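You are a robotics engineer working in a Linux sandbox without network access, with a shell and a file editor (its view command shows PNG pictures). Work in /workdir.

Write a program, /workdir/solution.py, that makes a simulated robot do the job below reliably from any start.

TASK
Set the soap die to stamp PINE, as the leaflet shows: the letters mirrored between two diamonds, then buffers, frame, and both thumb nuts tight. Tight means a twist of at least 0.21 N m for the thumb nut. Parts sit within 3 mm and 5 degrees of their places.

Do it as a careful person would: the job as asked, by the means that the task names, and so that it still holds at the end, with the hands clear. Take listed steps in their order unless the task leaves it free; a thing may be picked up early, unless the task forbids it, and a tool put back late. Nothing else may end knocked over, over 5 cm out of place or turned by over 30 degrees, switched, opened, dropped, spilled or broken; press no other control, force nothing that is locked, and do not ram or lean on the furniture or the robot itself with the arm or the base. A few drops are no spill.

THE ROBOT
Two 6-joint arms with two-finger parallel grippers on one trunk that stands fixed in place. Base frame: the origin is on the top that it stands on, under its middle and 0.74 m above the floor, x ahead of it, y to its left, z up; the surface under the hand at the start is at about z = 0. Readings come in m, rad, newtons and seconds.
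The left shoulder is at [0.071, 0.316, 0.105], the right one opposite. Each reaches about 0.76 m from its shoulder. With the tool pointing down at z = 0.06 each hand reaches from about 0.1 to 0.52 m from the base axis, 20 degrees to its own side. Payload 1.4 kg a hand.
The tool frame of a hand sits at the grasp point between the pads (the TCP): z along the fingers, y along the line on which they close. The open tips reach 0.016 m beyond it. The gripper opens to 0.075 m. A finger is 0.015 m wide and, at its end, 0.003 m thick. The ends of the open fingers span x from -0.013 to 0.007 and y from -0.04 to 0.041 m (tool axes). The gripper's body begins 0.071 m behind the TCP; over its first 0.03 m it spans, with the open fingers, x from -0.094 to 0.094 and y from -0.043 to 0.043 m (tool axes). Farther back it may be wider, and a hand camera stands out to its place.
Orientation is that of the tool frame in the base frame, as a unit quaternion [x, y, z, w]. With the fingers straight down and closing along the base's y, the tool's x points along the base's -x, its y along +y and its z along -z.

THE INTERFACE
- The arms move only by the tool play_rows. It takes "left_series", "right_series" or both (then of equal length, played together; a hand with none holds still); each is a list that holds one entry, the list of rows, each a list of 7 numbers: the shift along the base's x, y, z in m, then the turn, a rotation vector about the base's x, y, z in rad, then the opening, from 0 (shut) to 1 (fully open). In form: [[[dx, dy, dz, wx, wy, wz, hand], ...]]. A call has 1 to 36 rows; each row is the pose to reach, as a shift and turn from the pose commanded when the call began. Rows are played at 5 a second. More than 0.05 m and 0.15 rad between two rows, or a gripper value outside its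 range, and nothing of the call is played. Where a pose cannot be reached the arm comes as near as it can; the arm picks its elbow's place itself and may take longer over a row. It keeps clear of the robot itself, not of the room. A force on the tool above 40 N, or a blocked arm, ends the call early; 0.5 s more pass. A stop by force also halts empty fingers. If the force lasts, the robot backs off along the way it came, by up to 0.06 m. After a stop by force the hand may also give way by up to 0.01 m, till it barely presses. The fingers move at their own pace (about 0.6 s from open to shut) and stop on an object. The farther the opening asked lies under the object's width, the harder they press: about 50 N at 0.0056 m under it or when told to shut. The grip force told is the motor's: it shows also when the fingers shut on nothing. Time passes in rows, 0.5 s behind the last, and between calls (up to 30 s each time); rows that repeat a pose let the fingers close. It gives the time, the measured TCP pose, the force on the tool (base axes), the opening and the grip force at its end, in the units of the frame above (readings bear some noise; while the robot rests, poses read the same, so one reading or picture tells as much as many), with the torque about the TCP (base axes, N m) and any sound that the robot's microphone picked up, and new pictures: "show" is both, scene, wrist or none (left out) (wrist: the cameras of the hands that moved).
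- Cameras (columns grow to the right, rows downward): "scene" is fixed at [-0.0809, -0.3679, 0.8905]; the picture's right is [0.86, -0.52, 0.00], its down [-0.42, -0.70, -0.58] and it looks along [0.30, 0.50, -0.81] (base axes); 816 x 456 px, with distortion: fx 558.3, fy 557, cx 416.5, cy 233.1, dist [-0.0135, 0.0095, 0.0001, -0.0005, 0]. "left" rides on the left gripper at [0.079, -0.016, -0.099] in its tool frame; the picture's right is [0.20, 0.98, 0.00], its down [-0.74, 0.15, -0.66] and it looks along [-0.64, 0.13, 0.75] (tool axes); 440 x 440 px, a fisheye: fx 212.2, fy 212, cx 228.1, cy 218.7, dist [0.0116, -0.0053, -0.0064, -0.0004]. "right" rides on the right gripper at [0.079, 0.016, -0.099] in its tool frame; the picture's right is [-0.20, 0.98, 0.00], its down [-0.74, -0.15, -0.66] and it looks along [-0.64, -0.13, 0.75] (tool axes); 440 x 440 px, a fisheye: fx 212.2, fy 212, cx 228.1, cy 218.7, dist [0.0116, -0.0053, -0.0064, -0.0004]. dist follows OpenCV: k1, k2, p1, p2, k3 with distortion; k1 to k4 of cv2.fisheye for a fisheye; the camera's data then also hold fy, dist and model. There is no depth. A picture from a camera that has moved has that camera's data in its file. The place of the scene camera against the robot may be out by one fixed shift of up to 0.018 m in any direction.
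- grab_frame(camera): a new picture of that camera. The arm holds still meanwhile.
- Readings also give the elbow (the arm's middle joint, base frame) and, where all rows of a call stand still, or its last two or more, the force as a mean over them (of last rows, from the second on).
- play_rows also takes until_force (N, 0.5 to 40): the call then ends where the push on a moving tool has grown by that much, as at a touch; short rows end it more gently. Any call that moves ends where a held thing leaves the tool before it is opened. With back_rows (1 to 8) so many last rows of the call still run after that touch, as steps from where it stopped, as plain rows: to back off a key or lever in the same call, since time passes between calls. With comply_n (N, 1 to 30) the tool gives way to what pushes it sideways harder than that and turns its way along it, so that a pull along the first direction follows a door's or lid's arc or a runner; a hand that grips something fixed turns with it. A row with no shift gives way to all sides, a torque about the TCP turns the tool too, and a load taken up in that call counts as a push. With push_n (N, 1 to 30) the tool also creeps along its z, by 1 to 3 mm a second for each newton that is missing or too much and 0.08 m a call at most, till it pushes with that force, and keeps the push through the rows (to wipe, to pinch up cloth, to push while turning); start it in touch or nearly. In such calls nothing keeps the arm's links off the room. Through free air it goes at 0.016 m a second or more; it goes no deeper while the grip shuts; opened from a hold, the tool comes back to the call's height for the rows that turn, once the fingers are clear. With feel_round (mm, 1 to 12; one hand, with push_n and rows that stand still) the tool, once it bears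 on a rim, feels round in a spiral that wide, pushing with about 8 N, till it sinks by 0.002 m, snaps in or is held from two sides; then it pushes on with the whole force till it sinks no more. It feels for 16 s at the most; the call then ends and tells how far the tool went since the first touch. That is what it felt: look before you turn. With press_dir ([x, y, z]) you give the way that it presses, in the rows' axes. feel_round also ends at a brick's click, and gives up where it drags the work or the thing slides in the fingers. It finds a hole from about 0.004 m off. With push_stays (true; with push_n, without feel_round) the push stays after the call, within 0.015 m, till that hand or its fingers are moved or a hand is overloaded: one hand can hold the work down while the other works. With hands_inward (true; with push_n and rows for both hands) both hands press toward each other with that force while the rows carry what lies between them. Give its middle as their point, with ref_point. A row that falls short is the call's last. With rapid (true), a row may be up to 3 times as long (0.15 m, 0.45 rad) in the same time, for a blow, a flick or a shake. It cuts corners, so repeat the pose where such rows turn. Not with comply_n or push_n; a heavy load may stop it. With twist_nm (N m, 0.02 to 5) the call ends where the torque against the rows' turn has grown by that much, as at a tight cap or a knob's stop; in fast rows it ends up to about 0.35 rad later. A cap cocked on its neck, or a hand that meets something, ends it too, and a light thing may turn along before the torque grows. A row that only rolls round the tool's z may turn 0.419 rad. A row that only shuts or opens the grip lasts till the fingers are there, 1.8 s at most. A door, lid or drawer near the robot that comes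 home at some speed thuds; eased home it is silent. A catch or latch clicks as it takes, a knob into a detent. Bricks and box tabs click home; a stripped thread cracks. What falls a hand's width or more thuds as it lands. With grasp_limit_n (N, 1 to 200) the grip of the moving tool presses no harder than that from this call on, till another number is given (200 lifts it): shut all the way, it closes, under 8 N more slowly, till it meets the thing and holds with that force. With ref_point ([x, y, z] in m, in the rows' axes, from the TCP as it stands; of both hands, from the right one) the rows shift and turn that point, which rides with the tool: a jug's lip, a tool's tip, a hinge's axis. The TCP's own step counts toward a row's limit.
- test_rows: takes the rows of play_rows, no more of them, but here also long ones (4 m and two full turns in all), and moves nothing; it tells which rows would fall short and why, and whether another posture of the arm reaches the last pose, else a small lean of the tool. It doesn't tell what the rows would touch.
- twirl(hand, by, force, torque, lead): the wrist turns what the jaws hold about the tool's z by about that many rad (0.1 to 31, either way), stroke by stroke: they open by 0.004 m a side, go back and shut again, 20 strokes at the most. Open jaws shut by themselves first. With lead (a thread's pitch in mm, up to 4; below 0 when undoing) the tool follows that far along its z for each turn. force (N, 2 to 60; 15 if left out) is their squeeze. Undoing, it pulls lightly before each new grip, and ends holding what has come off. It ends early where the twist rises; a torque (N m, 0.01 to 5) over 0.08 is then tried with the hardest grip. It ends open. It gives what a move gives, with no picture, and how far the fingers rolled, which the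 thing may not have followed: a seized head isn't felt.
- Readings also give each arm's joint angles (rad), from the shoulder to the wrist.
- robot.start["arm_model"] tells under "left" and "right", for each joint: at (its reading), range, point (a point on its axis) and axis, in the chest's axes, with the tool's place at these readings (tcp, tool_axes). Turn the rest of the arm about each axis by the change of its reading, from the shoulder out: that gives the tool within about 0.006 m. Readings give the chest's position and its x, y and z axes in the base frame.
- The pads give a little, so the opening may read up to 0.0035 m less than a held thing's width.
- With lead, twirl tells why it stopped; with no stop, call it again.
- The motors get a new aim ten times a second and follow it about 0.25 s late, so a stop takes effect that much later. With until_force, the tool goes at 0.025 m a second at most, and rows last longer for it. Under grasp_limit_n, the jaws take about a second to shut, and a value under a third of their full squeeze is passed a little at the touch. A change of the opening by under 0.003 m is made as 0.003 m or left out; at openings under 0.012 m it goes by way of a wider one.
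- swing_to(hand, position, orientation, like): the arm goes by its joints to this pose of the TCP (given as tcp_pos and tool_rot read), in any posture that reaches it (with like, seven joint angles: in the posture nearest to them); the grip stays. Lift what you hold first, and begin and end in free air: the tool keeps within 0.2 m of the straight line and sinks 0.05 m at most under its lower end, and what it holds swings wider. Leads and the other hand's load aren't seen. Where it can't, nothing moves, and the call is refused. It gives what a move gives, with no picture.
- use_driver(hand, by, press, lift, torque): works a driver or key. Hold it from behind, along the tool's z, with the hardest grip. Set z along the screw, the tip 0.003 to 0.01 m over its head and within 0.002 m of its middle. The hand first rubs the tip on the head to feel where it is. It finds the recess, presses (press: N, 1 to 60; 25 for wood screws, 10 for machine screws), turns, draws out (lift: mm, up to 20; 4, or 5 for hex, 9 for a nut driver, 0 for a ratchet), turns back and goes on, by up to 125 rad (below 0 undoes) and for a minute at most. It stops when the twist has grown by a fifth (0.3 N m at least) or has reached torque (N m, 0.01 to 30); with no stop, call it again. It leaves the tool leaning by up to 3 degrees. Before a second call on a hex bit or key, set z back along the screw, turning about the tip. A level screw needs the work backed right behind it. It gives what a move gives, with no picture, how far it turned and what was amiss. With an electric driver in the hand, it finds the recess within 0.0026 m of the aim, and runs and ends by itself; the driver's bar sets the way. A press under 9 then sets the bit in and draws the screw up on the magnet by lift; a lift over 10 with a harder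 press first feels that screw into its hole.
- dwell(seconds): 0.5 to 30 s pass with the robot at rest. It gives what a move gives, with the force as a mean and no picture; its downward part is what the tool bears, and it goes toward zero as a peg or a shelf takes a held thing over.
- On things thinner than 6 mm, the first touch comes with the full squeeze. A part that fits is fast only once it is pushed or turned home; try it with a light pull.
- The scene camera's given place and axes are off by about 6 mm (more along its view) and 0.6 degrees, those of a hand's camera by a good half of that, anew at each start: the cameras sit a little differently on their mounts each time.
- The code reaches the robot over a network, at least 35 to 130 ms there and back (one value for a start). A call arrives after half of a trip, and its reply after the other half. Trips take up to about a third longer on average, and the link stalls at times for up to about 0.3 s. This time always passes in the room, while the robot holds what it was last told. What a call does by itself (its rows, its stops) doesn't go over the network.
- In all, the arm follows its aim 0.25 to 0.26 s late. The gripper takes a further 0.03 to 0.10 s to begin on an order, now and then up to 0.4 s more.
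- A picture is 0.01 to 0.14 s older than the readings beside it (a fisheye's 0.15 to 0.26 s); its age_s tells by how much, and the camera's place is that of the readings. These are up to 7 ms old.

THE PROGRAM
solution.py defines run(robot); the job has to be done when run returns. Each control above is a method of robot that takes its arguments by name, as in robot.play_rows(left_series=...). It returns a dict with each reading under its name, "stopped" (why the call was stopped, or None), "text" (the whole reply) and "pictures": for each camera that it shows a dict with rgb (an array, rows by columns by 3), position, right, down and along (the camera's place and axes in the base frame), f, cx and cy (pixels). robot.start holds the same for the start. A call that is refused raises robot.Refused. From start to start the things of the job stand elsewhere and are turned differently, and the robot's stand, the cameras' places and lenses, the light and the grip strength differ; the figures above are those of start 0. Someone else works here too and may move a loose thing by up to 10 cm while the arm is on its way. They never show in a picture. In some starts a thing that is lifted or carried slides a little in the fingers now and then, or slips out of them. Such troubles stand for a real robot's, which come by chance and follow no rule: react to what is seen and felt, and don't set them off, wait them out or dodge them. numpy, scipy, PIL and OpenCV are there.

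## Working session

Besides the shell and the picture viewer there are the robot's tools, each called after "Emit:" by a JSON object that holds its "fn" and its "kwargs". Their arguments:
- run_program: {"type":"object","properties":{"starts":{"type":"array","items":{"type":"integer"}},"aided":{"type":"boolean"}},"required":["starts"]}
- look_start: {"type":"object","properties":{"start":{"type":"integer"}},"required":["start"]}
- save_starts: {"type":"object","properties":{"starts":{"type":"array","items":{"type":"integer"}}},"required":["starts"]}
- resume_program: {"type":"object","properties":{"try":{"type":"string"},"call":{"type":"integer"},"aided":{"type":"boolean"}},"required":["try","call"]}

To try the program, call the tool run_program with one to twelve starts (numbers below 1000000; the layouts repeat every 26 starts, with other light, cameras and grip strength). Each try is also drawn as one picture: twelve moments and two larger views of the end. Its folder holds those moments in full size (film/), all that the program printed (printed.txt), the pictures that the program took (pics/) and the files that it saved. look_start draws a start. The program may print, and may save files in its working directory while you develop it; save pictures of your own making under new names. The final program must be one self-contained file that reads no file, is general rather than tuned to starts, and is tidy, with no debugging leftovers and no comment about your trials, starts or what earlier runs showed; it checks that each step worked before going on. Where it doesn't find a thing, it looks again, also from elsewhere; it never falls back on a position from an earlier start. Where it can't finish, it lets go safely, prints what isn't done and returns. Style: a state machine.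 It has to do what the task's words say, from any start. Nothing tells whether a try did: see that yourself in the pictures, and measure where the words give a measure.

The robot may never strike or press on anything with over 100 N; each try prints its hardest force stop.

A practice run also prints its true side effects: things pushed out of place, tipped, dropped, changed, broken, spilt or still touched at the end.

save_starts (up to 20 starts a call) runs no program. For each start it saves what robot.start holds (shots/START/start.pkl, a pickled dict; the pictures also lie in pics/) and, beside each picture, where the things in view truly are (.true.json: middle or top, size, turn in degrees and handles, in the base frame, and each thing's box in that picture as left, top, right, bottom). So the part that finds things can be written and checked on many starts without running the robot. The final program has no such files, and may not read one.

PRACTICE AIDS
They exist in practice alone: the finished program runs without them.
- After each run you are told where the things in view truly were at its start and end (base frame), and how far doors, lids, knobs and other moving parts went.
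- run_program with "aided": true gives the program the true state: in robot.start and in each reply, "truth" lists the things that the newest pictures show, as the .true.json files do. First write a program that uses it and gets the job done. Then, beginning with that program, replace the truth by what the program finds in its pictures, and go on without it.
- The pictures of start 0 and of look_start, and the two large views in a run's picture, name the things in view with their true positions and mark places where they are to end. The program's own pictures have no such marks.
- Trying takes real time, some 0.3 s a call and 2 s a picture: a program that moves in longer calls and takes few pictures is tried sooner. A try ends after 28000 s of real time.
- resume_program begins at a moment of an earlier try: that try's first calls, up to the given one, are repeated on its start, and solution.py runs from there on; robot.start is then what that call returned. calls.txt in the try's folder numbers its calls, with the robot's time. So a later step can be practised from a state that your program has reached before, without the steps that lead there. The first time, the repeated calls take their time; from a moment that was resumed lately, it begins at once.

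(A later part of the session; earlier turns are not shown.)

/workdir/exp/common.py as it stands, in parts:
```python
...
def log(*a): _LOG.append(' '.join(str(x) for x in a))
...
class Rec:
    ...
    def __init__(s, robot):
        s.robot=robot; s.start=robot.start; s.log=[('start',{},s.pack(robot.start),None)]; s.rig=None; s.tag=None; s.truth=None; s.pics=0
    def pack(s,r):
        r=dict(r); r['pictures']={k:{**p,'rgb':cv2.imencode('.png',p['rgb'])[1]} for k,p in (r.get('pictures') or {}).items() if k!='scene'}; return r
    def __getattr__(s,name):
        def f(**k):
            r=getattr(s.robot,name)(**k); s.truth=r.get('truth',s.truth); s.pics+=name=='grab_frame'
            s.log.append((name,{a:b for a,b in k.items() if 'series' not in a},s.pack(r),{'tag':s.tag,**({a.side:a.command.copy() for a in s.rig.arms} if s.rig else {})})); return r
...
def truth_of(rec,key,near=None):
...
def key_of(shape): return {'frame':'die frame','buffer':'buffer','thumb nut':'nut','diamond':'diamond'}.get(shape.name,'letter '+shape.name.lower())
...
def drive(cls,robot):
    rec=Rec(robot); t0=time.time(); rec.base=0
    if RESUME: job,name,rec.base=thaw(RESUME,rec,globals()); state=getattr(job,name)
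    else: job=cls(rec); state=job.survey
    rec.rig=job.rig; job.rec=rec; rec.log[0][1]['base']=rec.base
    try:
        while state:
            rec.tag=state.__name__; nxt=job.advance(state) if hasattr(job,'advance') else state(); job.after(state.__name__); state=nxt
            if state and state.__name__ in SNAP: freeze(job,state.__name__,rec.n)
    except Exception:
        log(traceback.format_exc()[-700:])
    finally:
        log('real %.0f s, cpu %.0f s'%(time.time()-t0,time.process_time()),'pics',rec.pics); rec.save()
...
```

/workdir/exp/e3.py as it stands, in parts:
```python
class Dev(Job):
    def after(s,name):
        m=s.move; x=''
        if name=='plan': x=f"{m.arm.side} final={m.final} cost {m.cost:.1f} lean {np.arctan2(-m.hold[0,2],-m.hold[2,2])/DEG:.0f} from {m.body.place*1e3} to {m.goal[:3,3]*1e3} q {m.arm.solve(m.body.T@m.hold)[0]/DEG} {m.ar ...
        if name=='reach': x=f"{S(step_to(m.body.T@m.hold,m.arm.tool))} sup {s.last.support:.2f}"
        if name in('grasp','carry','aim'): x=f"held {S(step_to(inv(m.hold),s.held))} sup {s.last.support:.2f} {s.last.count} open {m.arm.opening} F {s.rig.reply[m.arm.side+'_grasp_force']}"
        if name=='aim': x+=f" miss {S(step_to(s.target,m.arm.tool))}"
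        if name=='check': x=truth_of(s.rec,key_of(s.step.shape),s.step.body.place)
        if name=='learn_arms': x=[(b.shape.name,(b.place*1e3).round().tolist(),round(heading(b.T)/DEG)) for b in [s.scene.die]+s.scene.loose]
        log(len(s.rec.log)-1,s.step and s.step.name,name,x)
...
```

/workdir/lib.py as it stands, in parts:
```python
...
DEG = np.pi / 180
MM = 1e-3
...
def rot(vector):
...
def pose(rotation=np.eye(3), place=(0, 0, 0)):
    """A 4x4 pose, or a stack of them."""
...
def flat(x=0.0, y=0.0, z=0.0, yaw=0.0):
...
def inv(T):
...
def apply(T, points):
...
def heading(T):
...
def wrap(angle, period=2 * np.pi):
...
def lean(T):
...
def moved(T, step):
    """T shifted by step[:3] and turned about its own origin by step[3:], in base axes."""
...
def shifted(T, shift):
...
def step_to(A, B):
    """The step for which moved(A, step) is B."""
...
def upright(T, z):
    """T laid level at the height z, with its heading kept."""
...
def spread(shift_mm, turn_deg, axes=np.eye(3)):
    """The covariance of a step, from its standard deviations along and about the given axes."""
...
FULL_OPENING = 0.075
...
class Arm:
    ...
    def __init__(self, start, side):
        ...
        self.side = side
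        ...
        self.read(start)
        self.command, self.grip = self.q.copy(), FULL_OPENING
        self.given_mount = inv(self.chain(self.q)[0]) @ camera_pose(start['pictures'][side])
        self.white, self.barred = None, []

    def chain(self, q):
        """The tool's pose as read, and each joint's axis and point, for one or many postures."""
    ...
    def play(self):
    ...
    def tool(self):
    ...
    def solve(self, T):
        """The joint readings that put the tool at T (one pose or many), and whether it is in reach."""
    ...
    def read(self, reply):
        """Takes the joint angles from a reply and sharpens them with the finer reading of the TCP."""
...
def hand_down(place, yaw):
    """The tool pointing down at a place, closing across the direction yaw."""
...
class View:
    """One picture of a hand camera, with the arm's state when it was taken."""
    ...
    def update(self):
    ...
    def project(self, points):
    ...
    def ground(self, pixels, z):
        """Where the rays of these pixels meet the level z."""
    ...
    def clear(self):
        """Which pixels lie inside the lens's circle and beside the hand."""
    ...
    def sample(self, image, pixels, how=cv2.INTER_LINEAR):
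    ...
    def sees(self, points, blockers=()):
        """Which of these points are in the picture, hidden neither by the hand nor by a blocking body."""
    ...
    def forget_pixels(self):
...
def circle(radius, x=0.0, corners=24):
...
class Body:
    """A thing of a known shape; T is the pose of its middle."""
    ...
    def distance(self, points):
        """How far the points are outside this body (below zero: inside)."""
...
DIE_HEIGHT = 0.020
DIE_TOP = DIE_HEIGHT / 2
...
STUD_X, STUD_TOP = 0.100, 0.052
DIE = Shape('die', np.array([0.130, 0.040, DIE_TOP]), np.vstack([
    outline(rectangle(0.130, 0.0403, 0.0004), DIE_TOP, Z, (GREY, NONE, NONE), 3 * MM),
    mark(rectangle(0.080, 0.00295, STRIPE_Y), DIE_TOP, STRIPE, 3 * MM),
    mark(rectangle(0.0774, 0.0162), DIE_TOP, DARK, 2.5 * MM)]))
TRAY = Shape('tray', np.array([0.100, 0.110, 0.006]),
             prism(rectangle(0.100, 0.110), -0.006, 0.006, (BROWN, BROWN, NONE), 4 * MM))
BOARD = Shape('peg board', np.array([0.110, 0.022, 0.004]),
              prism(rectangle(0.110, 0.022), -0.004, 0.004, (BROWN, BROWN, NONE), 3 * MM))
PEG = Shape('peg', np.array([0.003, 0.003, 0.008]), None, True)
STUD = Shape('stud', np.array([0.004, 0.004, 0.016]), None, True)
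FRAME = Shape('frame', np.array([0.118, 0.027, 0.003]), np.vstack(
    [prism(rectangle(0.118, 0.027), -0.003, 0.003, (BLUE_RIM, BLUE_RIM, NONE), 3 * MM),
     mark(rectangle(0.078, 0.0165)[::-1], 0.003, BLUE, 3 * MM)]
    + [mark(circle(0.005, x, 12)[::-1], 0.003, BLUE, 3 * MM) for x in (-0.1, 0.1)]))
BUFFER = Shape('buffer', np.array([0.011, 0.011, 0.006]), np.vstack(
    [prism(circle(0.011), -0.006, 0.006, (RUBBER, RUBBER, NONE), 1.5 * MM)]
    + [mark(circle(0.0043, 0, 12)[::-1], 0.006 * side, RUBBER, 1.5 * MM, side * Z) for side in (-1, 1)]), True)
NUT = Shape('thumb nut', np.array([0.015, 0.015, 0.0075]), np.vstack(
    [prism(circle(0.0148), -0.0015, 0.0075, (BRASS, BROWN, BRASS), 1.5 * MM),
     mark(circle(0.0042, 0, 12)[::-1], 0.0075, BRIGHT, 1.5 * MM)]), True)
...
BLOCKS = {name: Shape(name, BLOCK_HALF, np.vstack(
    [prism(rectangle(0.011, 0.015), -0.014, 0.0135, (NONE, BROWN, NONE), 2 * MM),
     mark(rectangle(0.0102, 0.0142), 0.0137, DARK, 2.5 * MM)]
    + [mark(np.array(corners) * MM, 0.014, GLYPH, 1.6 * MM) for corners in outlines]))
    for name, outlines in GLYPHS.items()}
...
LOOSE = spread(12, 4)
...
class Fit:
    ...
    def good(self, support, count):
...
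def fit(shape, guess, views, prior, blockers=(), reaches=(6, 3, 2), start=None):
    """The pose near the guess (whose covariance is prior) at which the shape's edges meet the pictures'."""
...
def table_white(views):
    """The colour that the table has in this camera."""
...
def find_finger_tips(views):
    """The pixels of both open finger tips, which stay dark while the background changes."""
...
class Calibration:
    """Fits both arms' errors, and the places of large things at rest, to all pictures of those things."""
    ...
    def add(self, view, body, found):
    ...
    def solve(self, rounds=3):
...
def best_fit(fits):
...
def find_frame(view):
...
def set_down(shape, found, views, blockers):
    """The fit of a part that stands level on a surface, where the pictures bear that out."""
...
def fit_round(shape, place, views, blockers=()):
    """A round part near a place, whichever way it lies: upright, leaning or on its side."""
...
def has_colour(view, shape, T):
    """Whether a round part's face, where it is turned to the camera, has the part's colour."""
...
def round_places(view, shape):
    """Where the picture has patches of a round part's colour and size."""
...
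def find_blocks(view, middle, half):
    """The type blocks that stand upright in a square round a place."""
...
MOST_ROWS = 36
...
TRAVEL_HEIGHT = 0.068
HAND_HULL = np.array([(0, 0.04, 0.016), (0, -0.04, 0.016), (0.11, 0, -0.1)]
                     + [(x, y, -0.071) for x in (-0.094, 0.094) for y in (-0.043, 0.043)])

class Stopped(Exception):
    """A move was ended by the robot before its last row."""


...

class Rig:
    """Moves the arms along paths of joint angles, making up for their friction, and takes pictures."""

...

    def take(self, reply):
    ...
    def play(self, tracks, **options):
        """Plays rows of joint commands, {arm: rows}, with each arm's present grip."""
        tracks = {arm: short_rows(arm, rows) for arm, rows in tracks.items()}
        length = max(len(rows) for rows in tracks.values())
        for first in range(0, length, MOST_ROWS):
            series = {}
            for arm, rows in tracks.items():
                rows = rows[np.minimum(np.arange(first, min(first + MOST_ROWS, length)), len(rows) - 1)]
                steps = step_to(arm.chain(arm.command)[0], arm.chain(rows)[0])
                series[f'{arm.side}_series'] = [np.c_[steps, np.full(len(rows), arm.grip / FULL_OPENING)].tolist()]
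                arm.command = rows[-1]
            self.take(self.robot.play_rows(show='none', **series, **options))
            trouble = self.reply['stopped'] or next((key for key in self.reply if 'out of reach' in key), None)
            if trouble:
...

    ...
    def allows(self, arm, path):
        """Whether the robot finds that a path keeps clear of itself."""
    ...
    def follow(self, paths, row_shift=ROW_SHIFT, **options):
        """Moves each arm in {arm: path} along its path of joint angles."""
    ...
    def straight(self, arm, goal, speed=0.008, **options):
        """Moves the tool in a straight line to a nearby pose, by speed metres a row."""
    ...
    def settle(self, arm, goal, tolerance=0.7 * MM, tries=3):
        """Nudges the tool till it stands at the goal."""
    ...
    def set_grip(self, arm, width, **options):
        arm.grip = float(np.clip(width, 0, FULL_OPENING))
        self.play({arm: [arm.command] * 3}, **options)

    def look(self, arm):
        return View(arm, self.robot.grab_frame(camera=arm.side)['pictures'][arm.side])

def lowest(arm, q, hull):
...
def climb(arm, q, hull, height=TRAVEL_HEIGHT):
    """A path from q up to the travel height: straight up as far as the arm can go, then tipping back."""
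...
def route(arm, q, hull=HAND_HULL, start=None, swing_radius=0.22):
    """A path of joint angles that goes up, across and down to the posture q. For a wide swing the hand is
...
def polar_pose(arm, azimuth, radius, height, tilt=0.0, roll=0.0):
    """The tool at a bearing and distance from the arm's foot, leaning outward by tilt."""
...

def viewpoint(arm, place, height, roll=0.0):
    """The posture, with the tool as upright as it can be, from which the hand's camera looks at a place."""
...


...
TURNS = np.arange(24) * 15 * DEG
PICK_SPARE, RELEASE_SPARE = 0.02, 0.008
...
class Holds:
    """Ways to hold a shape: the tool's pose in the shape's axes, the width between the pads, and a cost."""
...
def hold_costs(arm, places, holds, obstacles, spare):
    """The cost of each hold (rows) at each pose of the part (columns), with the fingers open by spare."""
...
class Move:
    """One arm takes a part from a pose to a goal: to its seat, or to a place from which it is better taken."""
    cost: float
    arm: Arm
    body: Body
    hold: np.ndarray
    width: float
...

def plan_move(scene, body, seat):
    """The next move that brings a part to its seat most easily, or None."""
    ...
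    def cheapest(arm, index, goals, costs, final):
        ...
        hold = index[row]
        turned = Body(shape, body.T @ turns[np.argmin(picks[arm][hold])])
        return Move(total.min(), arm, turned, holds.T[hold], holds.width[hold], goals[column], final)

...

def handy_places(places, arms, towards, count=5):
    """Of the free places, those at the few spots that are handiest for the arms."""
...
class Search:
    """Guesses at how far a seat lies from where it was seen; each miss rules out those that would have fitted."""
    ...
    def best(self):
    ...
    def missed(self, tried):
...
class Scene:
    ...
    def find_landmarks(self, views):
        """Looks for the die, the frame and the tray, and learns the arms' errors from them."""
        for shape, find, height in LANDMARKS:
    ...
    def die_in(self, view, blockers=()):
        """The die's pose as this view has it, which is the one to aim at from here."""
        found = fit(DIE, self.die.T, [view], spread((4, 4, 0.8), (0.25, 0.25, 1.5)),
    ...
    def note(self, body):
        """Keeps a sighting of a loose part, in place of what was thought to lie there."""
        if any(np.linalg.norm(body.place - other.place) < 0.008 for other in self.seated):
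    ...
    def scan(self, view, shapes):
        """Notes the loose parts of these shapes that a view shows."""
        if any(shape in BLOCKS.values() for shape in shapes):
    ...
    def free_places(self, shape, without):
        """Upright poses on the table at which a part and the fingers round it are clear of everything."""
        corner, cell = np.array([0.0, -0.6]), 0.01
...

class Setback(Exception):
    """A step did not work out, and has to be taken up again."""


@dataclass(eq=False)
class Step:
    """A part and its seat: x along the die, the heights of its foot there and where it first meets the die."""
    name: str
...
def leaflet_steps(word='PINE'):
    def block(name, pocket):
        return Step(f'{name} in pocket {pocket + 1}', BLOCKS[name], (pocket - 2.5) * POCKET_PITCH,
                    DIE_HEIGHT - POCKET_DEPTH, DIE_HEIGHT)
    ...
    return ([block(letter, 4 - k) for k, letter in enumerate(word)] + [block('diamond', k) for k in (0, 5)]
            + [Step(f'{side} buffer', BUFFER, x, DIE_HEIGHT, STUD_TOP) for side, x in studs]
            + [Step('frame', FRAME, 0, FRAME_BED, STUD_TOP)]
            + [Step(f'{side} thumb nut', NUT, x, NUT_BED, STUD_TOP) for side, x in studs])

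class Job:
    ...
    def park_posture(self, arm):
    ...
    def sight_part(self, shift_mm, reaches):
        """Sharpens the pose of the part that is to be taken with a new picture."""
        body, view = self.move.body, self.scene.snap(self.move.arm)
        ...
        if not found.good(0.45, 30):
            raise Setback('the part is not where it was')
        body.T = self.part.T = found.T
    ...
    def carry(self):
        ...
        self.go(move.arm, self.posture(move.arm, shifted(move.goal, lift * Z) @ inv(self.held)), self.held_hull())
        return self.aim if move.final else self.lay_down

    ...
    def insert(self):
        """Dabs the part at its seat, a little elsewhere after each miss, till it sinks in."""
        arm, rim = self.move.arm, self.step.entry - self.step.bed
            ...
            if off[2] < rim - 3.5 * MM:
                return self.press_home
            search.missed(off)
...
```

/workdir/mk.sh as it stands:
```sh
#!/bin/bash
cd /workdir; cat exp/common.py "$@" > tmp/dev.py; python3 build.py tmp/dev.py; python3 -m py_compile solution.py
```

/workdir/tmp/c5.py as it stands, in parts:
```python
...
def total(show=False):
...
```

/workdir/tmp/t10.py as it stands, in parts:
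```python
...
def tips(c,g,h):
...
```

View /workdir/start0/pics/000_scene.png

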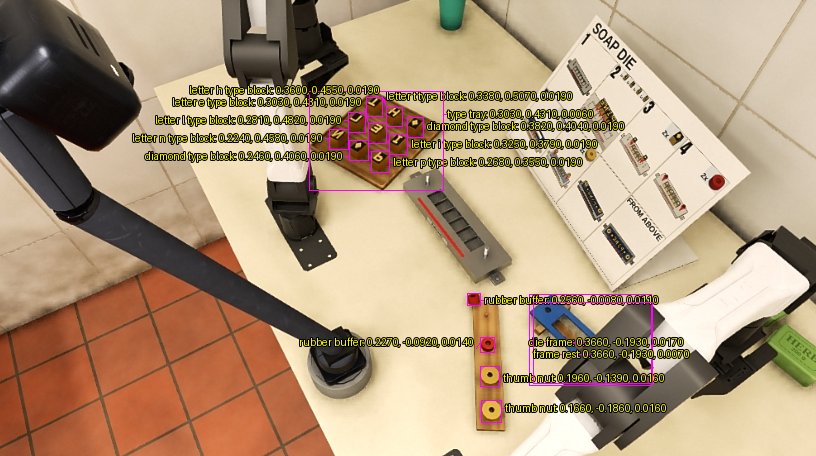

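```bash
cd /workdir && cat runs/012_start0/log.txt | cut -c1-200 | head -70; cat exp/e7.py; cat runs/012_start0/calls.txt | head -20
```

```text
10 None survey 
34 None learn_arms [('die', [319.0, 142.0, 10.0], -90), ('frame', [367.0, -189.0, 17.0], 100), ('P', [268.0, 348.0, 19.0], 112), ('I', [326.0, 372.0, 19.0], 115), ('diamond', [246.0, 399.0, 19.0], 110
34 P in pocket 5 choose 
34 P in pocket 5 locate 
34 P in pocket 5 plan left final=True cost 1.1 lean -0 from [268.3 347.5  18.9] to [319.4 103.   26. ] q [-24.2  -8.5 134.1  55.   91.9  79.2] [ 42.5  20.7  99.3  60.1  90.  -55.8]
40 P in pocket 5 reach [-0.3 -0.3 -0.4  0.  -0.1 -0.1] sup 0.72
44 P in pocket 5 grasp held [-0.3  0.  -1.   0.  -0.2  0. ] sup 0.65 107 open 0.0295 F 49.7
47 P in pocket 5 carry held [-0.   0.5 -0.9  0.3 -1.5  0.1] sup 0.64 85 open 0.0295 F 50.4
48 P in pocket 5 aim held [ 0.1  0.5 -1.1  0.4 -0.1  0.1] sup 0.61 86 open 0.0295 F 50.4 miss [-0.5  0.6  9.6  1.2  0.6  0.2]
   at release [ 0.4 -1.2 -0.7 -0.3 -0.   0.1] [0.1, -2.4, 1.1]
54 P in pocket 5 insert 
55 P in pocket 5 check [([320, 111, 26], -90.0, 0)]
55 I in pocket 4 choose 
55 I in pocket 4 locate 
55 I in pocket 4 plan left final=True cost 1.2 lean -0 from [325.9 371.9  19. ] to [319.4 129.   26. ] q [ -6.1   7.8 118.2  54.5  91.7 -79.5] [ 39.2  17.2 104.1  58.8  90.  -59. ]
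60 I in pocket 4 reach [-1.   0.3 -1.2 -0.2  0.3  0.1] sup 0.65
64 I in pocket 4 grasp held [-0.1  0.  -1.4  0.  -0.1  0. ] sup 0.63 94 open 0.0295 F 50.1
66 I in pocket 4 carry held [-1.7  0.4 -1.7 -0.1 -1.4  0. ] sup 0.69 72 open 0.0295 F 49.6
67 I in pocket 4 aim held [-0.8  0.6 -1.9 -0.1 -1.5  0. ] sup 0.64 71 open 0.0295 F 49.6 miss [-1.   0.4 10.5 -0.6  0.4  0.1]
   at release [-0.  -1.7  0.9 -0.6  0.  -0. ] [0.9, -1.3, 1.9]
73 I in pocket 4 insert 
74 I in pocket 4 check [([320, 137, 26], -90.0, 0)]
74 N in pocket 3 choose 
74 N in pocket 3 locate 
74 N in pocket 3 plan left final=True cost 0.9 lean -0 from [224.4 451.   19. ] to [319.5 155.   26. ] q [-51.9  -3.  128.7  54.3  92.7  56.6] [ 35.6  14.1 108.3  57.9  90.1 -62.6]
82 N in pocket 3 reach [-0.3 -0.4 -0.4  0.   0.2 -0.1] sup 0.69
86 N in pocket 3 grasp held [-0.5  0.  -0.8  0.  -0.2  0. ] sup 0.63 121 open 0.0295 F 50.5
89 N in pocket 3 carry held [-0.6  0.4 -1.1  0.1 -1.7 -0.1] sup 0.59 100 open 0.0295 F 49.6
90 N in pocket 3 aim held [-0.4  0.5 -1.2  0.1 -1.3 -0.1] sup 0.59 100 open 0.0295 F 49.6 miss [ 0.9  1.7 11.3  0.4  0.3  0.5]
   at release [ 0.8  0.2  7.4  0.5 -0.5  0.1] [0.6, -1.2, 4.8]
96 N in pocket 3 insert 
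97 N in pocket 3 check [([320, 162, 29], 90.0, 28)]
97 E in pocket 2 choose 
97 E in pocket 2 locate 
97 E in pocket 2 plan left final=True cost 2.0 lean -0 from [303.9 423.4  19. ] to [319.6 181.   26. ] q [-17.4   4.4 121.9  54.2  91.7 -97.4] [ 31.7  11.2 112.1  57.1  90.2 -66.5]
102 E in pocket 2 reach [-0.8  0.1  0.  -0.   0.3  0.1] sup 0.78
106 E in pocket 2 grasp held [-0.1  0.   0.   0.  -0.1  0. ] sup 0.69 121 open 0.0295 F 50.3
108 E in pocket 2 carry held [-0.8  0.4  0.1 -0.1 -2.4 -0. ] sup 0.70 95 open 0.0295 F 50.3
109 E in pocket 2 aim held [-1.1  0.5 -0.3 -0.3 -3.6 -0. ] sup 0.74 95 open 0.0295 F 50.3 miss [-1.7  1.5 12.1 -1.4 -0.   0.2]
   at release [ 1.  -1.4  1.7 -0.8 -0.   0. ] [1.7, -0.2, 1.3]
115 E in pocket 2 insert 
116 E in pocket 2 check [([320, 189, 26], -91.0, 0)]
116 diamond in pocket 1 choose 
116 diamond in pocket 1 locate 
116 diamond in pocket 1 plan left final=True cost 1.2 lean -0 from [246.3 399.1  19. ] to [319.6 207.   26. ] q [-38.8  -6.4 132.2  54.8  92.1  63.4] [ 27.5   8.6 115.2  56.6  90.4 -70.8]
121 diamond in pocket 1 reach [ 0.5 -0.8 -1.1 -0.   0.3 -0.2] sup 0.68
125 diamond in pocket 1 grasp held [ 0.1  0.  -1.2  0.  -0.1  0. ] sup 0.58 80 open 0.0295 F 49.7
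128 diamond in pocket 1 carry held [-0.4  0.5 -1.5  0.4 -1.6 -0.1] sup 0.72 68 open 0.0295 F 50.4
129 diamond in pocket 1 aim held [ 0.3  0.6 -1.7  0.5 -0.2 -0.2] sup 0.69 68 open 0.0295 F 50.4 miss [-0.3 -0.1 11.5  1.3  0.4  0. ]
   at release [ 1.1 -0.   3.1 -0.2 -0.4 -0.1] [0.7, -1.4, 4.1]
135 diamond in pocket 1 insert 
136 diamond in pocket 1 check [([320, 215, 26], 91.0, 0)]
136 diamond in pocket 6 choose 
Traceback (most recent call last):
  File "solution.py", line 1575, in drive
    rec.tag=state.__name__; nxt=state(); job.after(state.__name__); state=nxt
                                ~~~~~^^
  File "solution.py", line 1432, in locate
    self.part = min(candidates, key=lambda body: np.linalg.norm(body.place - seat[:3, 3]))
                ~~~^^^^^^^^^^^^^^^^^^^^^^^^^^^^^^^^^^^^^^^^^^^^^^^^^^^^^^^^^^^^^^^^^^^^^^^
ValueError: min() iterable argument is empty

real 206 s pics 47
SNAP=(); RESUME='/workdir/runs/014_start3/state_123.pkl'
class Exp(Dev):
    def insert(s):
        arm,rig=s.move.arm,s.rig; side=arm.side
        axis=(s.target@s.held)[:3,3]
        def turned(T,a): return flat(*axis[:2],0,a)@flat(*-axis[:2])@T
        def show(tag):
            r=rig.reply; n=arm.tool
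            log(tag,s.rec.n,'t',r['time_s'],'j6 %.1f lag %.1f'%(arm.q[5]/DEG,(arm.command-arm.q)[5]/DEG),(n[:3,3]-axis)*1e3,'F',r[side+'_ft_force'],'Mz',r[side+'_wrist_torque'][2],'open',arm.opening,r[side+'_grasp_force'],[k for k in r if 'sound' in k or 'heard' in k])
        rim=s.step.entry-s.step.bed
        T=turned(s.target,100*DEG+arm.q[5])
        rig.follow({arm:arm.solve(np.array([shifted(turned(s.target,a),(rim+.006)*Z) for a in np.linspace(0,100*DEG+arm.q[5],12)]))[0]})
        rig.settle(arm,shifted(T,(rim+.0025)*Z))
        rig.straight(arm,shifted(T,(rim-.0095)*Z),.003)
        rig.follow({arm:arm.solve(np.array([shifted(turned(T,-a*DEG),.003*Z) for a in np.linspace(0,200,21)[1:]]))[0]}); show('first')
        az=arm.azimuth(axis)
        def at(j,dz=0): return hand_down(axis*[1,1,0]+(.0615+dz)*Z,az-j*DEG)
        global ROW_TURN
        for k in range(12):
            rig.set_grip(arm,.044)
            rig.follow({arm:arm.solve(np.array([at(j) for j in np.linspace(100,-100,21)]))[0]})
            v=s.scene.snap(arm); f=fit(NUT,flat(*axis[:2],.049),[v],spread((1,1,4),(.5,.5,5))); log('   seen z %.1f sup %.2f'%(f.T[2,3]*1e3,f.support),truth_of(s.rec,'nut',axis))
            rig.set_grip(arm,0,grasp_limit_n=30)
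            n=1 if k<6 else 5
            for c in range(n):
                path=arm.solve(np.array([at(j,-.001) for j in np.linspace(-100+200*c/n,-100+200*(c+1)/n,21)[1:]]))[0]
                try: rig.follow({arm:path},twist_nm=.3)
                except Stopped as e: log('stopped',e,s.rec.log[-2][2][side+'_wrist_torque']); show('stop'); break
                show('stroke %d'%k)
                if abs(rig.reply[side+'_wrist_torque'][2])>.3: break
            else: continue
            freeze(s,'insert',s.rec.n); return
1 3.6 s play_rows
2 3.7 s grab_frame
3 3.8 s grab_frame
4 6.8 s play_rows
5 6.9 s grab_frame
6 7.0 s grab_frame
7 10.0 s play_rows
8 10.1 s grab_frame
9 10.2 s grab_frame
10 14.2 s play_rows
11 21.4 s play_rows
12 21.5 s grab_frame
13 24.5 s play_rows
14 24.6 s grab_frame
15 27.1 s play_rows
16 27.2 s grab_frame
17 30.4 s play_rows
18 30.5 s grab_frame
19 33.4 s play_rows
20 33.5 s grab_frame
```

```bash
cd /workdir && grep -E "grasp|carry|aim|dab|release" runs/014_start3/log.txt | cut -c1-170 | head -24; grep -h "stopped" runs/017_start3/log.txt runs/016_start3/log.txt | cut -c1-300; cat runs/019_start3/log.txt | cut -c1-150 | head -11; cat runs/012_start0/printed.txt | head; ls runs/012_start0
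```

```text
   dab [-0.6 -0.4 24.2 -0.1  0.1 -0. ] rim 32 F [0.0, -0.3, -0.2] held [-1.8  0.2 -0.6 -0.  -0.7  0. ]
   at release [-0.4 -0.4  0.2  0.1 -0.1 -0.1] [1.3, -0.5, 2.6]
73 right buffer grasp held [-1.   0.   0.1  0.  -0.1  0. ] sup 0.87 39 open 0.0209 F 14.2
75 right buffer carry held [-1.1  0.1  0.3 -0.  -0.1 -0. ] sup 0.85 25 open 0.0209 F 13.8
76 right buffer aim held [-1.1  0.1  0.6 -0.  -0.3 -0. ] sup 0.85 25 open 0.0209 F 13.8 miss [-0.7 -0.7 37.7  0.2 -0.2 -0.1]
   dab [-0.4  0.3 24.7  0.   0.2  0. ] rim 32 F [-0.7, 0.1, -0.6] held [-1.1  0.1  0.6 -0.  -0.3 -0. ]
   at release [0.1 0.2 0.1 0.  0.1 0. ] [0.0, 0.2, 3.6]
93 frame grasp held [0.1 0.  1.2 0.  0.1 0. ] sup 0.78 303 open 0.0534 F 55.4
96 frame carry held [ 0.1  0.1  1.6  0.2  0.  -0.2] sup 0.81 267 open 0.0534 F 55.4
97 frame aim held [ 0.2  0.2  1.5  0.7  0.  -0.2] sup 0.77 266 open 0.0534 F 55.4 miss [-0.6  0.9 23.6  0.1 -0.1 -0.3]
   dab [-0.7  0.   9.9 -0.2  0.6  0.1] rim 20 F [-1.1, 0.5, -1.9] held [ 0.2  0.2  1.5  0.7  0.  -0.2]
   at release [ 0.5  0.3 -0.  -0.1 -0.  -0. ] [1.5, -0.1, 3.7]
120 left thumb nut grasp held [-1.2  0.  -0.2  0.  -0.2  0. ] sup 0.76 92 open 0.0289 F 55.4
122 left thumb nut carry held [-0.9  0.1 -0.3  0.1 -0.1 -0. ] sup 0.50 56 open 0.0289 F 54.6
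123 left thumb nut aim held [-1.   0.2 -0.4  0.  -0.3  0. ] sup 0.49 57 open 0.0289 F 54.6 miss [-0.1  0.6 20.1  0.1 -0.1 -0.3]
stopped stopped in row 6 (right hand): the torque grew by the amount asked; the commanded pose is now the measured one [0.06, -0.54, -0.04]
stopped stopped in row 11 (right hand): the held thing left the tool; the commanded pose is now the measured one [0.02, -0.04, 0.01]
76 j6 61.8 lag 4.3 yaw 139.3 yawlag 4.7 [ 0.2 -0.5 14.6] F [1.0, -0.7, 0.4] Mz 0.54 open 0.0281 []
82 j6 67.1 lag 4.7 yaw 133.9 yawlag 5.3 [ 0.2 -0.3 14.6] F [1.3, -1.6, 0.7] Mz 0.67 open 0.0283 []
88 j6 73.0 lag 4.6 yaw 127.9 yawlag 5.3 [ 0.3  0.  14.9] F [2.6, -0.8, 1.8] Mz 0.66 open 0.0285 []
94 j6 79.2 lag 4.4 yaw 121.7 yawlag 5.0 [-0.4  0.6 14.7] F [2.2, -0.5, 0.3] Mz 0.64 open 0.0289 []
100 j6 86.6 lag 3.0 yaw 114.2 yawlag 3.5 [-0.4  0.8 14.6] F [-0.2, -1.2, 0.2] Mz 0.45 open 0.0289 []
106 j6 93.9 lag 1.7 yaw 106.8 yawlag 2.1 [-0.  -0.6 14.6] F [-0.8, 0.4, 0.2] Mz 0.23 open 0.0283 []
112 j6 98.2 lag 3.5 yaw 102.4 yawlag 3.7 [ 0.1 -1.2 14.6] F [0.1, -0.6, 1.9] Mz 0.42 open 0.0281 []
118 j6 103.1 lag 4.9 yaw 97.7 yawlag 5.0 [-0.3 -1.3 14.6] F [0.3, -1.1, 1.1] Mz 0.73 open 0.0283 []
[([320, -150, 46], 86.0, 0)]
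z 0.02 [(-100, '12B'), (-60, '11B'), (-30, '9B'), (0, '16B'), (30, '15B'), (60, '11B'), (100, '12B')]
z 0.06 [(-100, '12B'), (-60, '11B'), (-30, '8B'), (0, '14B'), (30, '12B'), (60, '11B'), (100, '11B')]
calls.txt
film
film.png
log.pkl
log.txt
pics
printed.txt
solution.py
```

```bash
cd /workdir && python3 - <<'EOF'
import re
p='src/70_motion.py'; s=open(p).read()
s=s.replace('''            series = {}
            for arm, rows in tracks.items():
                rows = rows[np.minimum(np.arange(first, min(first + MOST_ROWS, length)), len(rows) - 1)]
                steps = step_to(arm.chain(arm.command)[0], arm.chain(rows)[0])
                series[f'{arm.side}_series'] = [np.c_[steps, np.full(len(rows), arm.grip / FULL_OPENING)].tolist()]
                arm.command = rows[-1]
            self.take(self.robot.play_rows(show='none', **series, **options))
            trouble''','''            numbers = np.arange(first, min(first + MOST_ROWS, length))
            batch = {arm: rows[np.minimum(numbers, len(rows) - 1)] for arm, rows in tracks.items()}
            self.take(self.robot.play_rows(show='none', **as_series(batch), **options))
            for arm, rows in batch.items():
                arm.command = rows[-1]
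            trouble''')
s=s.replace('''class Rig:
''','''def as_series(tracks):
    """Rows of joint commands, {arm: rows}, as the robot takes them, with each arm's present grip."""
    return {f'{arm.side}_series': [np.c_[step_to(arm.chain(arm.command)[0], arm.chain(rows)[0]),
                                         np.full(len(rows), arm.grip / FULL_OPENING)].tolist()]
            for arm, rows in tracks.items()}


class Rig:
''')
s=s.replace('''        """Plays rows of joint commands, {arm: rows}, with each arm's present grip."""
''','''        """Plays rows of joint commands, {arm: rows}."""
''')
s=s.replace('''        steps = step_to(arm.chain(arm.command)[0], arm.chain(rows)[0])
        series = {f'{arm.side}_series': [np.c_[steps, np.full(len(rows), arm.grip / FULL_OPENING)].tolist()]}
        return not any('fall short' in key for key in self.robot.test_rows(**series))
''','''        return not any('fall short' in key for key in self.robot.test_rows(**as_series({arm: rows})))
''')
s=s.replace('''        self.play({arm: [arm.command] * 3}, **options)

    def look(self, arm):
''','''        self.play({arm: [arm.command] * 4}, **options)

    def lift(self, arm, hull=HAND_HULL):
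        self.follow({arm: climb(arm, arm.q, hull)}, 0.012)

    def park(self, arms):
        paths = {arm: route(arm, park_posture(arm)) for arm in arms if np.abs(arm.q - park_posture(arm)).max() > 8 * DEG}
        if paths:
            self.follow(paths)

    def make_room(self, arm):
        self.park([other for other in self.arms if other is not arm])

    def go(self, arm, q, hull=HAND_HULL):
        """Takes an arm to a posture, once the other one is out of the way."""
        self.make_room(arm)
        self.follow({arm: route(arm, q, hull)})

    def look(self, arm):
''')
s=s.replace('''def viewpoint(''','''def park_posture(arm):
    return arm.solve(polar_pose(arm, np.sign(arm.foot[1]) * 30 * DEG, 0.21, 0.12))[0]


def posture(arm, tool):
    q, reached = arm.solve(tool)
    if not reached:
        raise Setback('the pose is out of reach')
    return q


def viewpoint(''')
s=s.replace('''class Stopped(Exception):
    """A move was ended by the robot before its last row."""
''','''class Setback(Exception):
    """A step did not work out, and has to be taken up again."""


class Stopped(Setback):
    """A move was ended by the robot before its last row."""
''')
open(p,'w').write(s)

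p='src/75_grasps.py'; s=open(p).read()
s=s.replace('''    arm: Arm
    body: Body
    hold''','''    arm: Arm
    start: np.ndarray
    hold''')
s=s.replace('''        turned = Body(shape, body.T @ turns[np.argmin(picks[arm][hold])])
        return Move(total.min(), arm, turned, holds''','''        start = body.T @ turns[np.argmin(picks[arm][hold])]
        return Move(total.min(), arm, start, holds''')
s=s.replace('''def handy_places(''','''def plan_put_down(scene, carried):
    """The easiest move that puts a held part on the table, or None."""
    arm, shape = carried.arm, carried.shape
    places = handy_places(scene.free_places(shape), [arm], arm.tool[:3, 3])
    hold = Holds(inv(carried.T)[None], np.array([carried.width]), np.zeros(1))
    costs = hold_costs(arm, places, hold, scene.obstacles(), RELEASE_SPARE)[0] if len(places) else [np.inf]
    if np.isfinite(min(costs)):
        return Move(min(costs), arm, carried.body.T, hold.T[0], carried.width, places[np.argmin(costs)], False)


def handy_places(''')
open(p,'w').write(s)
EOF
cat > src/80_scene.py <<'EOF'


# ---------------------------------------------------------------- knowing the scene

LANDMARKS = ((DIE, find_die, DIE_TOP), (FRAME, find_frame, 0.017), (TRAY, find_tray, 0.006))
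PEG_PLACES = (-0.084, -0.028, 0.028, 0.084)
LEAFLET_GAP = 0.05


class Scene:
    """What is known of the things on the table, and the overviews it is known from."""

    def __init__(self, rig):
        self.rig = rig
        self.calibration = Calibration(rig.arms)
        self.views = [View(arm, rig.reply['pictures'][arm.side]) for arm in rig.arms]
        self.marks = {}
        self.board = None
        self.loose, self.seated, self.phantoms, self.clutter = [], [], [], []

    @property
    def die(self):
        return self.marks[DIE]

    @property
    def studs(self):
        return [Body(STUD, self.die.T @ flat(x, 0, DIE_TOP + STUD.half[2])) for x in (-STUD_X, STUD_X)]

    def nearest_arm(self, place):
        return min(self.rig.arms, key=lambda arm: arm.radius(place))

    def obstacles(self, without=None):
        bodies = [self.die] + self.studs + self.loose + self.seated
        if TRAY in self.marks:
            bodies.append(self.marks[TRAY])
        if self.board:
            bodies += [self.board] + [Body(PEG, self.board.T @ flat(x, 0, 0.004)) for x in PEG_PLACES]
        return [body for body in bodies if body is not without]

    def home(self, shape):
        """Where parts of a shape are kept, if that is known."""
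        stand = self.board if shape.round else self.marks.get(FRAME if shape is FRAME else TRAY)
        return stand.place if stand else None

    def before_leaflet(self, place):
        """The place, drawn forward if it lies behind the die, where the leaflet stands."""
        x, y, z = apply(inv(self.die.T), place)
        return apply(self.die.T, (x, min(y, LEAFLET_GAP + max(0, abs(x) - 0.3)), z))

    def overview(self, arm):
        self.views.append(self.rig.look(arm))
        return self.views[-1]

    def learn_cameras(self):
        for arm in self.rig.arms:
            views = [view for view in self.views if view.arm is arm]
            arm.white = table_white(views)
            self.calibration.tips[arm] = views[0], find_finger_tips(views)
        self.calibrate()
        for view in self.views:
            view.forget_pixels()

    def calibrate(self, rounds=3):
        self.calibration.solve(rounds)
        for view in self.views:
            view.update()

    def find_landmarks(self, views):
        """Looks for the die, the frame and the tray, and learns the arms' errors from them."""
        for shape, find, height in LANDMARKS:
            if shape in self.marks:
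                continue
            sightings = [(view, found) for view in views for found in [find(view)] if found and found.good(0.6, 100)]
            sightings.sort(key=lambda sighting: -sighting[1].support ** 3 * sighting[1].count)
            seen = [inv(view.camera) @ found.T for view, found in sightings]
            for (view, _), in_camera in zip(sightings, seen):
                T = view.camera @ in_camera
                mark = self.marks.setdefault(shape, Body(shape, upright(T, height)))
                quarters = np.round(wrap(heading(mark.T) - heading(T)) / (np.pi / 2))
                found = fit(shape, T @ flat(yaw=quarters * np.pi / 2), [view], LOOSE, reaches=(5, 3, 2))
                if found.good(0.6, 90) and np.linalg.norm(found.T[:3, 3] - mark.place) < 0.05:
                    self.calibration.add(view, mark, found)
                    self.calibrate(2)

    def sight_landmarks(self, view):
        """Learns the arm's errors from the landmarks in a view, and tells which those are."""
        seen = []
        for shape, mark in self.marks.items():
            if np.linalg.norm(view.eye - mark.place) < 0.45:
                found = fit(shape, mark.T, [view], LOOSE, (), (10, 6, 3, 2, 2))
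                if found.good(0.62, 90):
                    self.calibration.add(view, mark, found)
                    seen.append(mark)
        self.calibrate(1)
        return seen

    def die_in(self, view, blockers=()):
        """The die's pose as this view has it, which is the one to aim at from here."""
        found = fit(DIE, self.die.T, [view], spread((4, 4, 0.8), (0.25, 0.25, 1.5)),
                    self.studs + self.seated + list(blockers), (5, 3, 2, 2))
        return found.T if found.good(0.5, 40) else self.die.T

    def note(self, body):
        """Keeps a sighting of a loose part, in place of what was thought to lie there."""
        known = self.seated + ([] if body.sure else self.phantoms)
        if any(other.shape is body.shape and np.linalg.norm(body.place - other.place) < 0.012 for other in known):
            return
        same = [other for other in self.loose if np.linalg.norm((body.place - other.place)[:2]) < 0.018
                or (other.shape is body.shape is FRAME)]
        if body.sure or not same:
            self.loose = [other for other in self.loose if other not in same] + [body]

    def forget(self, body):
        self.loose = [other for other in self.loose if other is not body]

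    def weed(self, view):
        """Forgets the loose parts that a view should show and does not."""
        for body in self.loose:
            if body.sure and np.linalg.norm(body.place - view.eye) < 0.3:
                found = fit(body.shape, body.T, [view], spread((3, 3, 1), 2), self.obstacles(without=body), (5, 3, 2))
                if found.count > 50 and found.support < 0.33:
                    self.forget(body)

    def scan(self, view, shapes):
        """Notes the loose parts of these shapes that a view shows."""
        if any(shape in BLOCKS.values() for shape in shapes):
            for body in find_blocks(view, view.ground(view.centre + (0, -25), 0.03), 0.16):
                if np.linalg.norm(body.place - view.eye) < 0.33:
                    self.note(body)
        if FRAME in shapes:
            found = find_frame(view)
            if found and found.good(0.6, 100):
                self.note(Body(FRAME, set_down(FRAME, found, [view], ()).T))
        for shape in {BUFFER, NUT} & set(shapes):
            others = [body for body in self.obstacles() if body.shape in BLOCKS.values()]
            for place in round_places(view, shape):
                if np.linalg.norm(place - view.eye) < 0.5 and all(body.distance(place) > 0.006 for body in others):
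                    found = fit_round(shape, place, [view])
                    if found.good(0.55, 40) and -0.002 < found.T[2, 3] < 0.07 and has_colour(view, shape, found.T):
                        self.note(Body(shape, found.T, sure=False))

    def find_stands(self, views):
        """Looks for the tray and the peg board, which may have been moved."""
        tray = best_fit(found for found in map(find_tray, views) if found and found.good(0.6, 100))
        if tray:
            self.marks[TRAY] = Body(TRAY, upright(tray.T, TRAY.half[2]))
        board = best_fit(found for found in map(find_board, views) if found and found.good(0.6, 100)
                         and all(body.distance(found.T[:3, 3]) > 0.02 for body in self.marks.values()))
        if board:
            self.board = Body(BOARD, upright(board.T, BOARD.half[2]))

    def free_places(self, shape, without=None):
        """Upright poses on the table at which a part and the fingers round it are clear of everything."""
        corner, cell = np.array([0.0, -0.6]), 0.01
        cells = np.dstack([corner + cell * np.moveaxis(np.indices((56, 121)), 0, -1), np.zeros((56, 121))])
        free = np.any([shows_table(view, cells) & view.sees(cells) for view in self.views], 0)
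        free &= apply(inv(self.die.T), cells)[..., 1] < LEAFLET_GAP + 0.04
        free &= np.min([arm.radius(cells) for arm in self.rig.arms], 0) > 0.11
        for body in self.obstacles(without) + self.clutter:
            free &= body.distance(cells + body.place * Z) > 0.004
        room = cell * cv2.distanceTransform(np.pad(free, 1).astype(np.uint8), cv2.DIST_L2, 5)[1:-1, 1:-1]
        spots = cells[::2, ::2][room[::2, ::2] > 0.046] + shape.half * Z
        places = pose(np.tile(rot(TURNS[:, None] * Z), (len(spots), 1, 1)), np.repeat(spots, len(TURNS), 0))
        along = np.linspace(-1, 1, 7)[:, None] * (shape.half[0] - shape.half[1]).clip(0)
        index = np.round((places[:, None, :2, 3] + along * places[:, None, :2, 0] - corner) / cell).astype(int)
        index = index.clip(0, np.array(room.shape) - 1)
        return places[room[index[..., 0], index[..., 1]].min(1) > 0.042]
EOF
cat >> src/60_finding.py <<'EOF'


def shows_table(view, points):
    """Which of these points have the colour of bare table."""
    red, green, blue = np.moveaxis(view.sample(view.colour, view.project(points)), -1, 0)
    return ((red > 110) & (np.abs(green / (red + 1) - 0.94) < 0.05) & (np.abs(blue / (red + 1) - 0.74) < 0.1)
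            & (np.linalg.norm(points - view.eye, axis=-1) < 0.5))
EOF
cat > src/85_hands.py <<'EOF'


# ---------------------------------------------------------------- a part in the hand, and a hand on a nut

GRIP_FORCE = {BUFFER: 15}
HARDEST_GRIP = 200
SLIDES = ((0, 0, 0), (0, 4, 0), (4, 0, 0), (-4, 0, 0), (0, 2, 10), (0, 2, -10))
ROLLS = np.arange(-105, 106, 15) * DEG
TURNING_HEIGHT, TURNING_OPENING = 0.0615, 0.046


class Carried:
    """A part between the fingers of an arm; T is its pose in the tool's axes."""

    def __init__(self, arm, shape, width, T):
        self.arm, self.shape, self.width = arm, shape, width
        self.gripped = self.T = T

    @property
    def present(self):
        return abs(self.arm.opening - self.width) < 0.005

    @property
    def body(self):
        return Body(self.shape, self.arm.tool @ self.T)

    @property
    def hull(self):
        corners = np.array(list(itertools.product((-1, 1), repeat=3))) * self.shape.half
        return np.vstack([HAND_HULL, apply(self.T, corners)])

    def sight(self, view):
        """Finds in a view how the part sits in the hand, also where it has slid between the fingers."""
        if not self.present:
            raise Setback('the part has slipped out')
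        axes, guess = view.tool[:3, :3], view.tool @ self.gripped
        found = fit(self.shape, guess, [view], spread((0.8, 0.4, 0.5), (0.6, 1.2, 0.6), axes), (), (4, 2, 2))
        slid = max((fit(self.shape, guess, [view], spread((5, 0.4, 5), (0.6, 10, 0.6), axes), (), (7, 4, 2, 2),
                        moved(guess, np.r_[axes @ (x * MM, 0, z * MM), axes[:, 1] * turn * DEG]))
                    for x, z, turn in SLIDES), key=lambda other: other.support)
        self.fits = found, slid
        if slid.support > found.support + 0.1 and slid.count > 0.6 * found.count:
            found, self.gripped = slid, inv(view.tool) @ slid.T
        self.T = inv(view.tool) @ found.T


class Turner:
    """A hand over a stud that rolls about it, as far as the arm lets it; a greater roll tightens the nut."""

    def __init__(self, rig, arm, stud, tool):
        self.rig, self.arm = rig, arm
        self.stud = flat(*stud[:2])
        self.roll = wrap(arm.azimuth(stud) - heading(tool) - np.pi)
        self.base = flat(yaw=self.roll) @ inv(self.stud) @ tool
        path, reached = arm.solve(self.tools(ROLLS))
        free = [ok and rig.allows(arm, route(arm, q)) for q, ok in zip(path, reached)]
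        runs = [list(run) for ok, run in itertools.groupby(range(len(ROLLS)), free.__getitem__) if ok]
        self.first, self.last = ROLLS[max(runs, key=len, default=[0])][[0, -1]]

    def tools(self, rolls, press=0.0):
        return shifted(self.stud @ pose(rot(-np.multiply.outer(rolls, Z))) @ self.base, -press * Z)

    def roll_to(self, roll, press=0.0, **options):
        path, _ = self.arm.solve(self.tools(np.linspace(self.roll, roll, 21)[1:], press))
        try:
            self.rig.follow({self.arm: path}, **options)
        finally:
            self.roll = wrap(self.arm.azimuth(self.stud[:3, 3]) - heading(self.arm.tool) - np.pi)

    def nudge(self, angle):
        """Rolls on a little, and tells the twist that the wrist then reads."""
        self.roll += angle
        self.rig.play({self.arm: [self.arm.solve(self.tools(self.roll))[0]] * 2})
        return self.rig.reply[f'{self.arm.side}_wrist_torque'][2]

    def open(self):
        self.rig.set_grip(self.arm, TURNING_OPENING)

    def shut(self):
        self.rig.set_grip(self.arm, 0, grasp_limit_n=HARDEST_GRIP)
        if abs(self.arm.opening - 2 * NUT.half[0]) > 0.004:
            raise Setback('the nut is not between the fingers')
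EOF
cat > src/90_job.py <<'EOF'


# ---------------------------------------------------------------- the job

POCKET_PITCH, POCKET_DEPTH = 0.026, 0.008
FRAME_BED = DIE_HEIGHT + 2 * BUFFER.half[2]
NUT_BED = FRAME_BED + 2 * FRAME.half[2]
THREAD_LENGTH = 0.009
SEATING_TWIST, TIGHT_TWIST = 0.25, 0.33
MOST_TRIES, MOST_DABS, MOST_TURNS = 10, 12, 12
SURVEY_BEARINGS = ((20, -50), (-10, 0), (-50, 48))
SWEEP = ((0, 0, 0.14, 0, -85), (8, -0.03, 0.09, 0, -45), (-8, 0.04, 0.12, 12, 0), (0, 0, 0.09, 0, 50), (0, 0, 0.13, 0, 90))
BOTH_WAYS_UP = (BLOCKS['I'], BLOCKS['N'], BLOCKS['diamond'], FRAME)


@dataclass(eq=False)
class Step:
    """A part and its seat: x along the die, the heights of its foot there and where it first meets the die."""
    name: str
    shape: Shape
    x: float
    bed: float
    entry: float
    body: Body = None
    tight: bool = False
    tries: int = 0

    @property
    def rim(self):
        return self.entry - self.bed

    def seat(self, die):
        return die @ flat(self.x, 0, self.bed + self.shape.half[2] - DIE_TOP)


def leaflet_steps(word='PINE'):
    def block(name, pocket):
        return Step(f'{name} in pocket {pocket + 1}', BLOCKS[name], (pocket - 2.5) * POCKET_PITCH,
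                    DIE_HEIGHT - POCKET_DEPTH, DIE_HEIGHT)

    studs = (('left', -STUD_X), ('right', STUD_X))
    return ([block(letter, 4 - k) for k, letter in enumerate(word)] + [block('diamond', k) for k in (0, 5)]
            + [Step(f'{side} buffer', BUFFER, x, DIE_HEIGHT, STUD_TOP) for side, x in studs]
            + [Step('frame', FRAME, 0, FRAME_BED, STUD_TOP)]
            + [Step(f'{side} thumb nut', NUT, x, NUT_BED, STUD_TOP) for side, x in studs])


class Job:
    """A state machine: each state does one thing, checks it, and returns the next state."""

    def __init__(self, robot):
        self.rig = Rig(robot)
        self.scene = Scene(self.rig)
        self.steps = leaflet_steps()
        # Tightening one nut eases the frame under the other, so the first is tried again.
        self.to_tighten = self.steps[-2:] + self.steps[-2:-1]
        self.step = self.steps[0]
        self.ready = self.examined = self.quitting = False
        self.part = self.move = self.carried = self.target = self.turner = self.clue = None
        self.type_heading = self.turns = 0

    def run(self):
        state = self.survey
        while state:
            state = self.advance(state)

    def advance(self, state):
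        try:
            return state()
        except (Setback, self.rig.robot.Refused) as trouble:
            print(f'{self.step.name}: {trouble}')
            self.step.tries += 1
            self.quitting |= self.step.tries >= MOST_TRIES
            return self.recover if self.step.tries < MOST_TRIES + 3 else self.report

    # ---- getting to know the table

    def survey(self):
        rig, scene = self.rig, self.scene
        roll = (0, 40, -40)[self.step.tries % 3] * DEG
        for arm in rig.arms:
            arm.grip = FULL_OPENING
        for bearings in SURVEY_BEARINGS:
            rig.follow({arm: route(arm, posture(arm, polar_pose(arm, bearing * DEG, 0.22, 0.18, 10 * DEG, roll)))
                        for arm, bearing in zip(rig.arms, bearings)})
            for arm in rig.arms:
                scene.overview(arm)
        rig.park(rig.arms)
        scene.learn_cameras()
        scene.find_landmarks(scene.views)
        if DIE not in scene.marks:
            raise Setback('the die is not to be seen')
        return self.learn_arms

    def learn_arms(self):
        """Each arm looks at a landmark from several postures, which shows how it is off its readings."""
        scene = self.scene
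        for arm in self.rig.arms:
            marks = sorted(scene.marks.values(), key=lambda mark: arm.radius(mark.place))
            mark = scene.die if scene.nearest_arm(scene.die.place) is arm else marks[0]
            azimuth, radius = arm.azimuth(mark.place), np.clip(arm.radius(mark.place), 0.22, 0.33)
            seen = []
            for turn, out, height, tilt, roll in SWEEP:
                self.rig.go(arm, posture(arm, polar_pose(arm, azimuth + turn * DEG, radius + out, height,
                                                         tilt * DEG, roll * DEG)))
                seen += scene.sight_landmarks(scene.overview(arm))
            if seen.count(mark) < 2 and arm.radius(mark.place) < 0.45:
                del scene.marks[mark.shape], scene.views[:]
                raise Setback(f'the {mark.shape.name} is not where it was')
        scene.calibrate()
        return self.take_stock

    def take_stock(self):
        scene = self.scene
        if FRAME in scene.marks:
            scene.note(Body(FRAME, scene.marks[FRAME].T))
        scene.find_stands(scene.views)
        overviews = scene.views[:8]
        if TRAY in scene.marks:
            for roll in (-40, 40):
                scene.scan(self.look_at(scene.home(self.step.shape), 0.13, roll), BLOCKS.values())
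        for view in overviews:
            scene.scan(view, (BUFFER, NUT))
        self.type_heading = next((heading(body.T) for body in scene.loose if body.shape.name in 'EL'), 0)
        self.ready = True
        return self.choose

    def look_at(self, place, height, roll):
        arm = self.scene.nearest_arm(place)
        arm.grip = FULL_OPENING
        self.rig.go(arm, viewpoint(arm, place, height, roll * DEG))
        return self.rig.look(arm)

    # ---- finding the next part

    def choose(self):
        step = next((step for step in self.steps if not step.body), None)
        if step:
            self.step = step
            return self.locate
        if self.to_tighten:
            self.step = self.to_tighten[0]
            return self.reach_nut
        return self.finish

    def candidates(self):
        return [body for body in self.scene.loose if body.shape is self.step.shape]

    def locate(self):
        if not self.candidates():
            return self.search
        near = (self.step.seat(self.scene.die.T) if self.clue is None else self.clue)[:3, 3]
        self.part = min(self.candidates(), key=lambda body: np.linalg.norm(body.place - near))
        return self.plan if self.part.sure else self.examine

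    def lookouts(self):
        """Places to look at, each with a height and a roll: where the part last was, where it is kept,
        round both, and then all over the table."""
        spots = [None if self.clue is None else self.clue[:3, 3], self.scene.home(self.step.shape)]
        spots = [spot for spot in spots if spot is not None]
        yield from ((spot, height, roll) for spot in spots for height, roll in ((0.17, 0), (0.13, -60), (0.13, 60)))
        yield from ((spot + np.r_[offset, 0], 0.15, 0) for spot in spots for offset in circle(0.09, corners=4))
        for arm in self.rig.arms:
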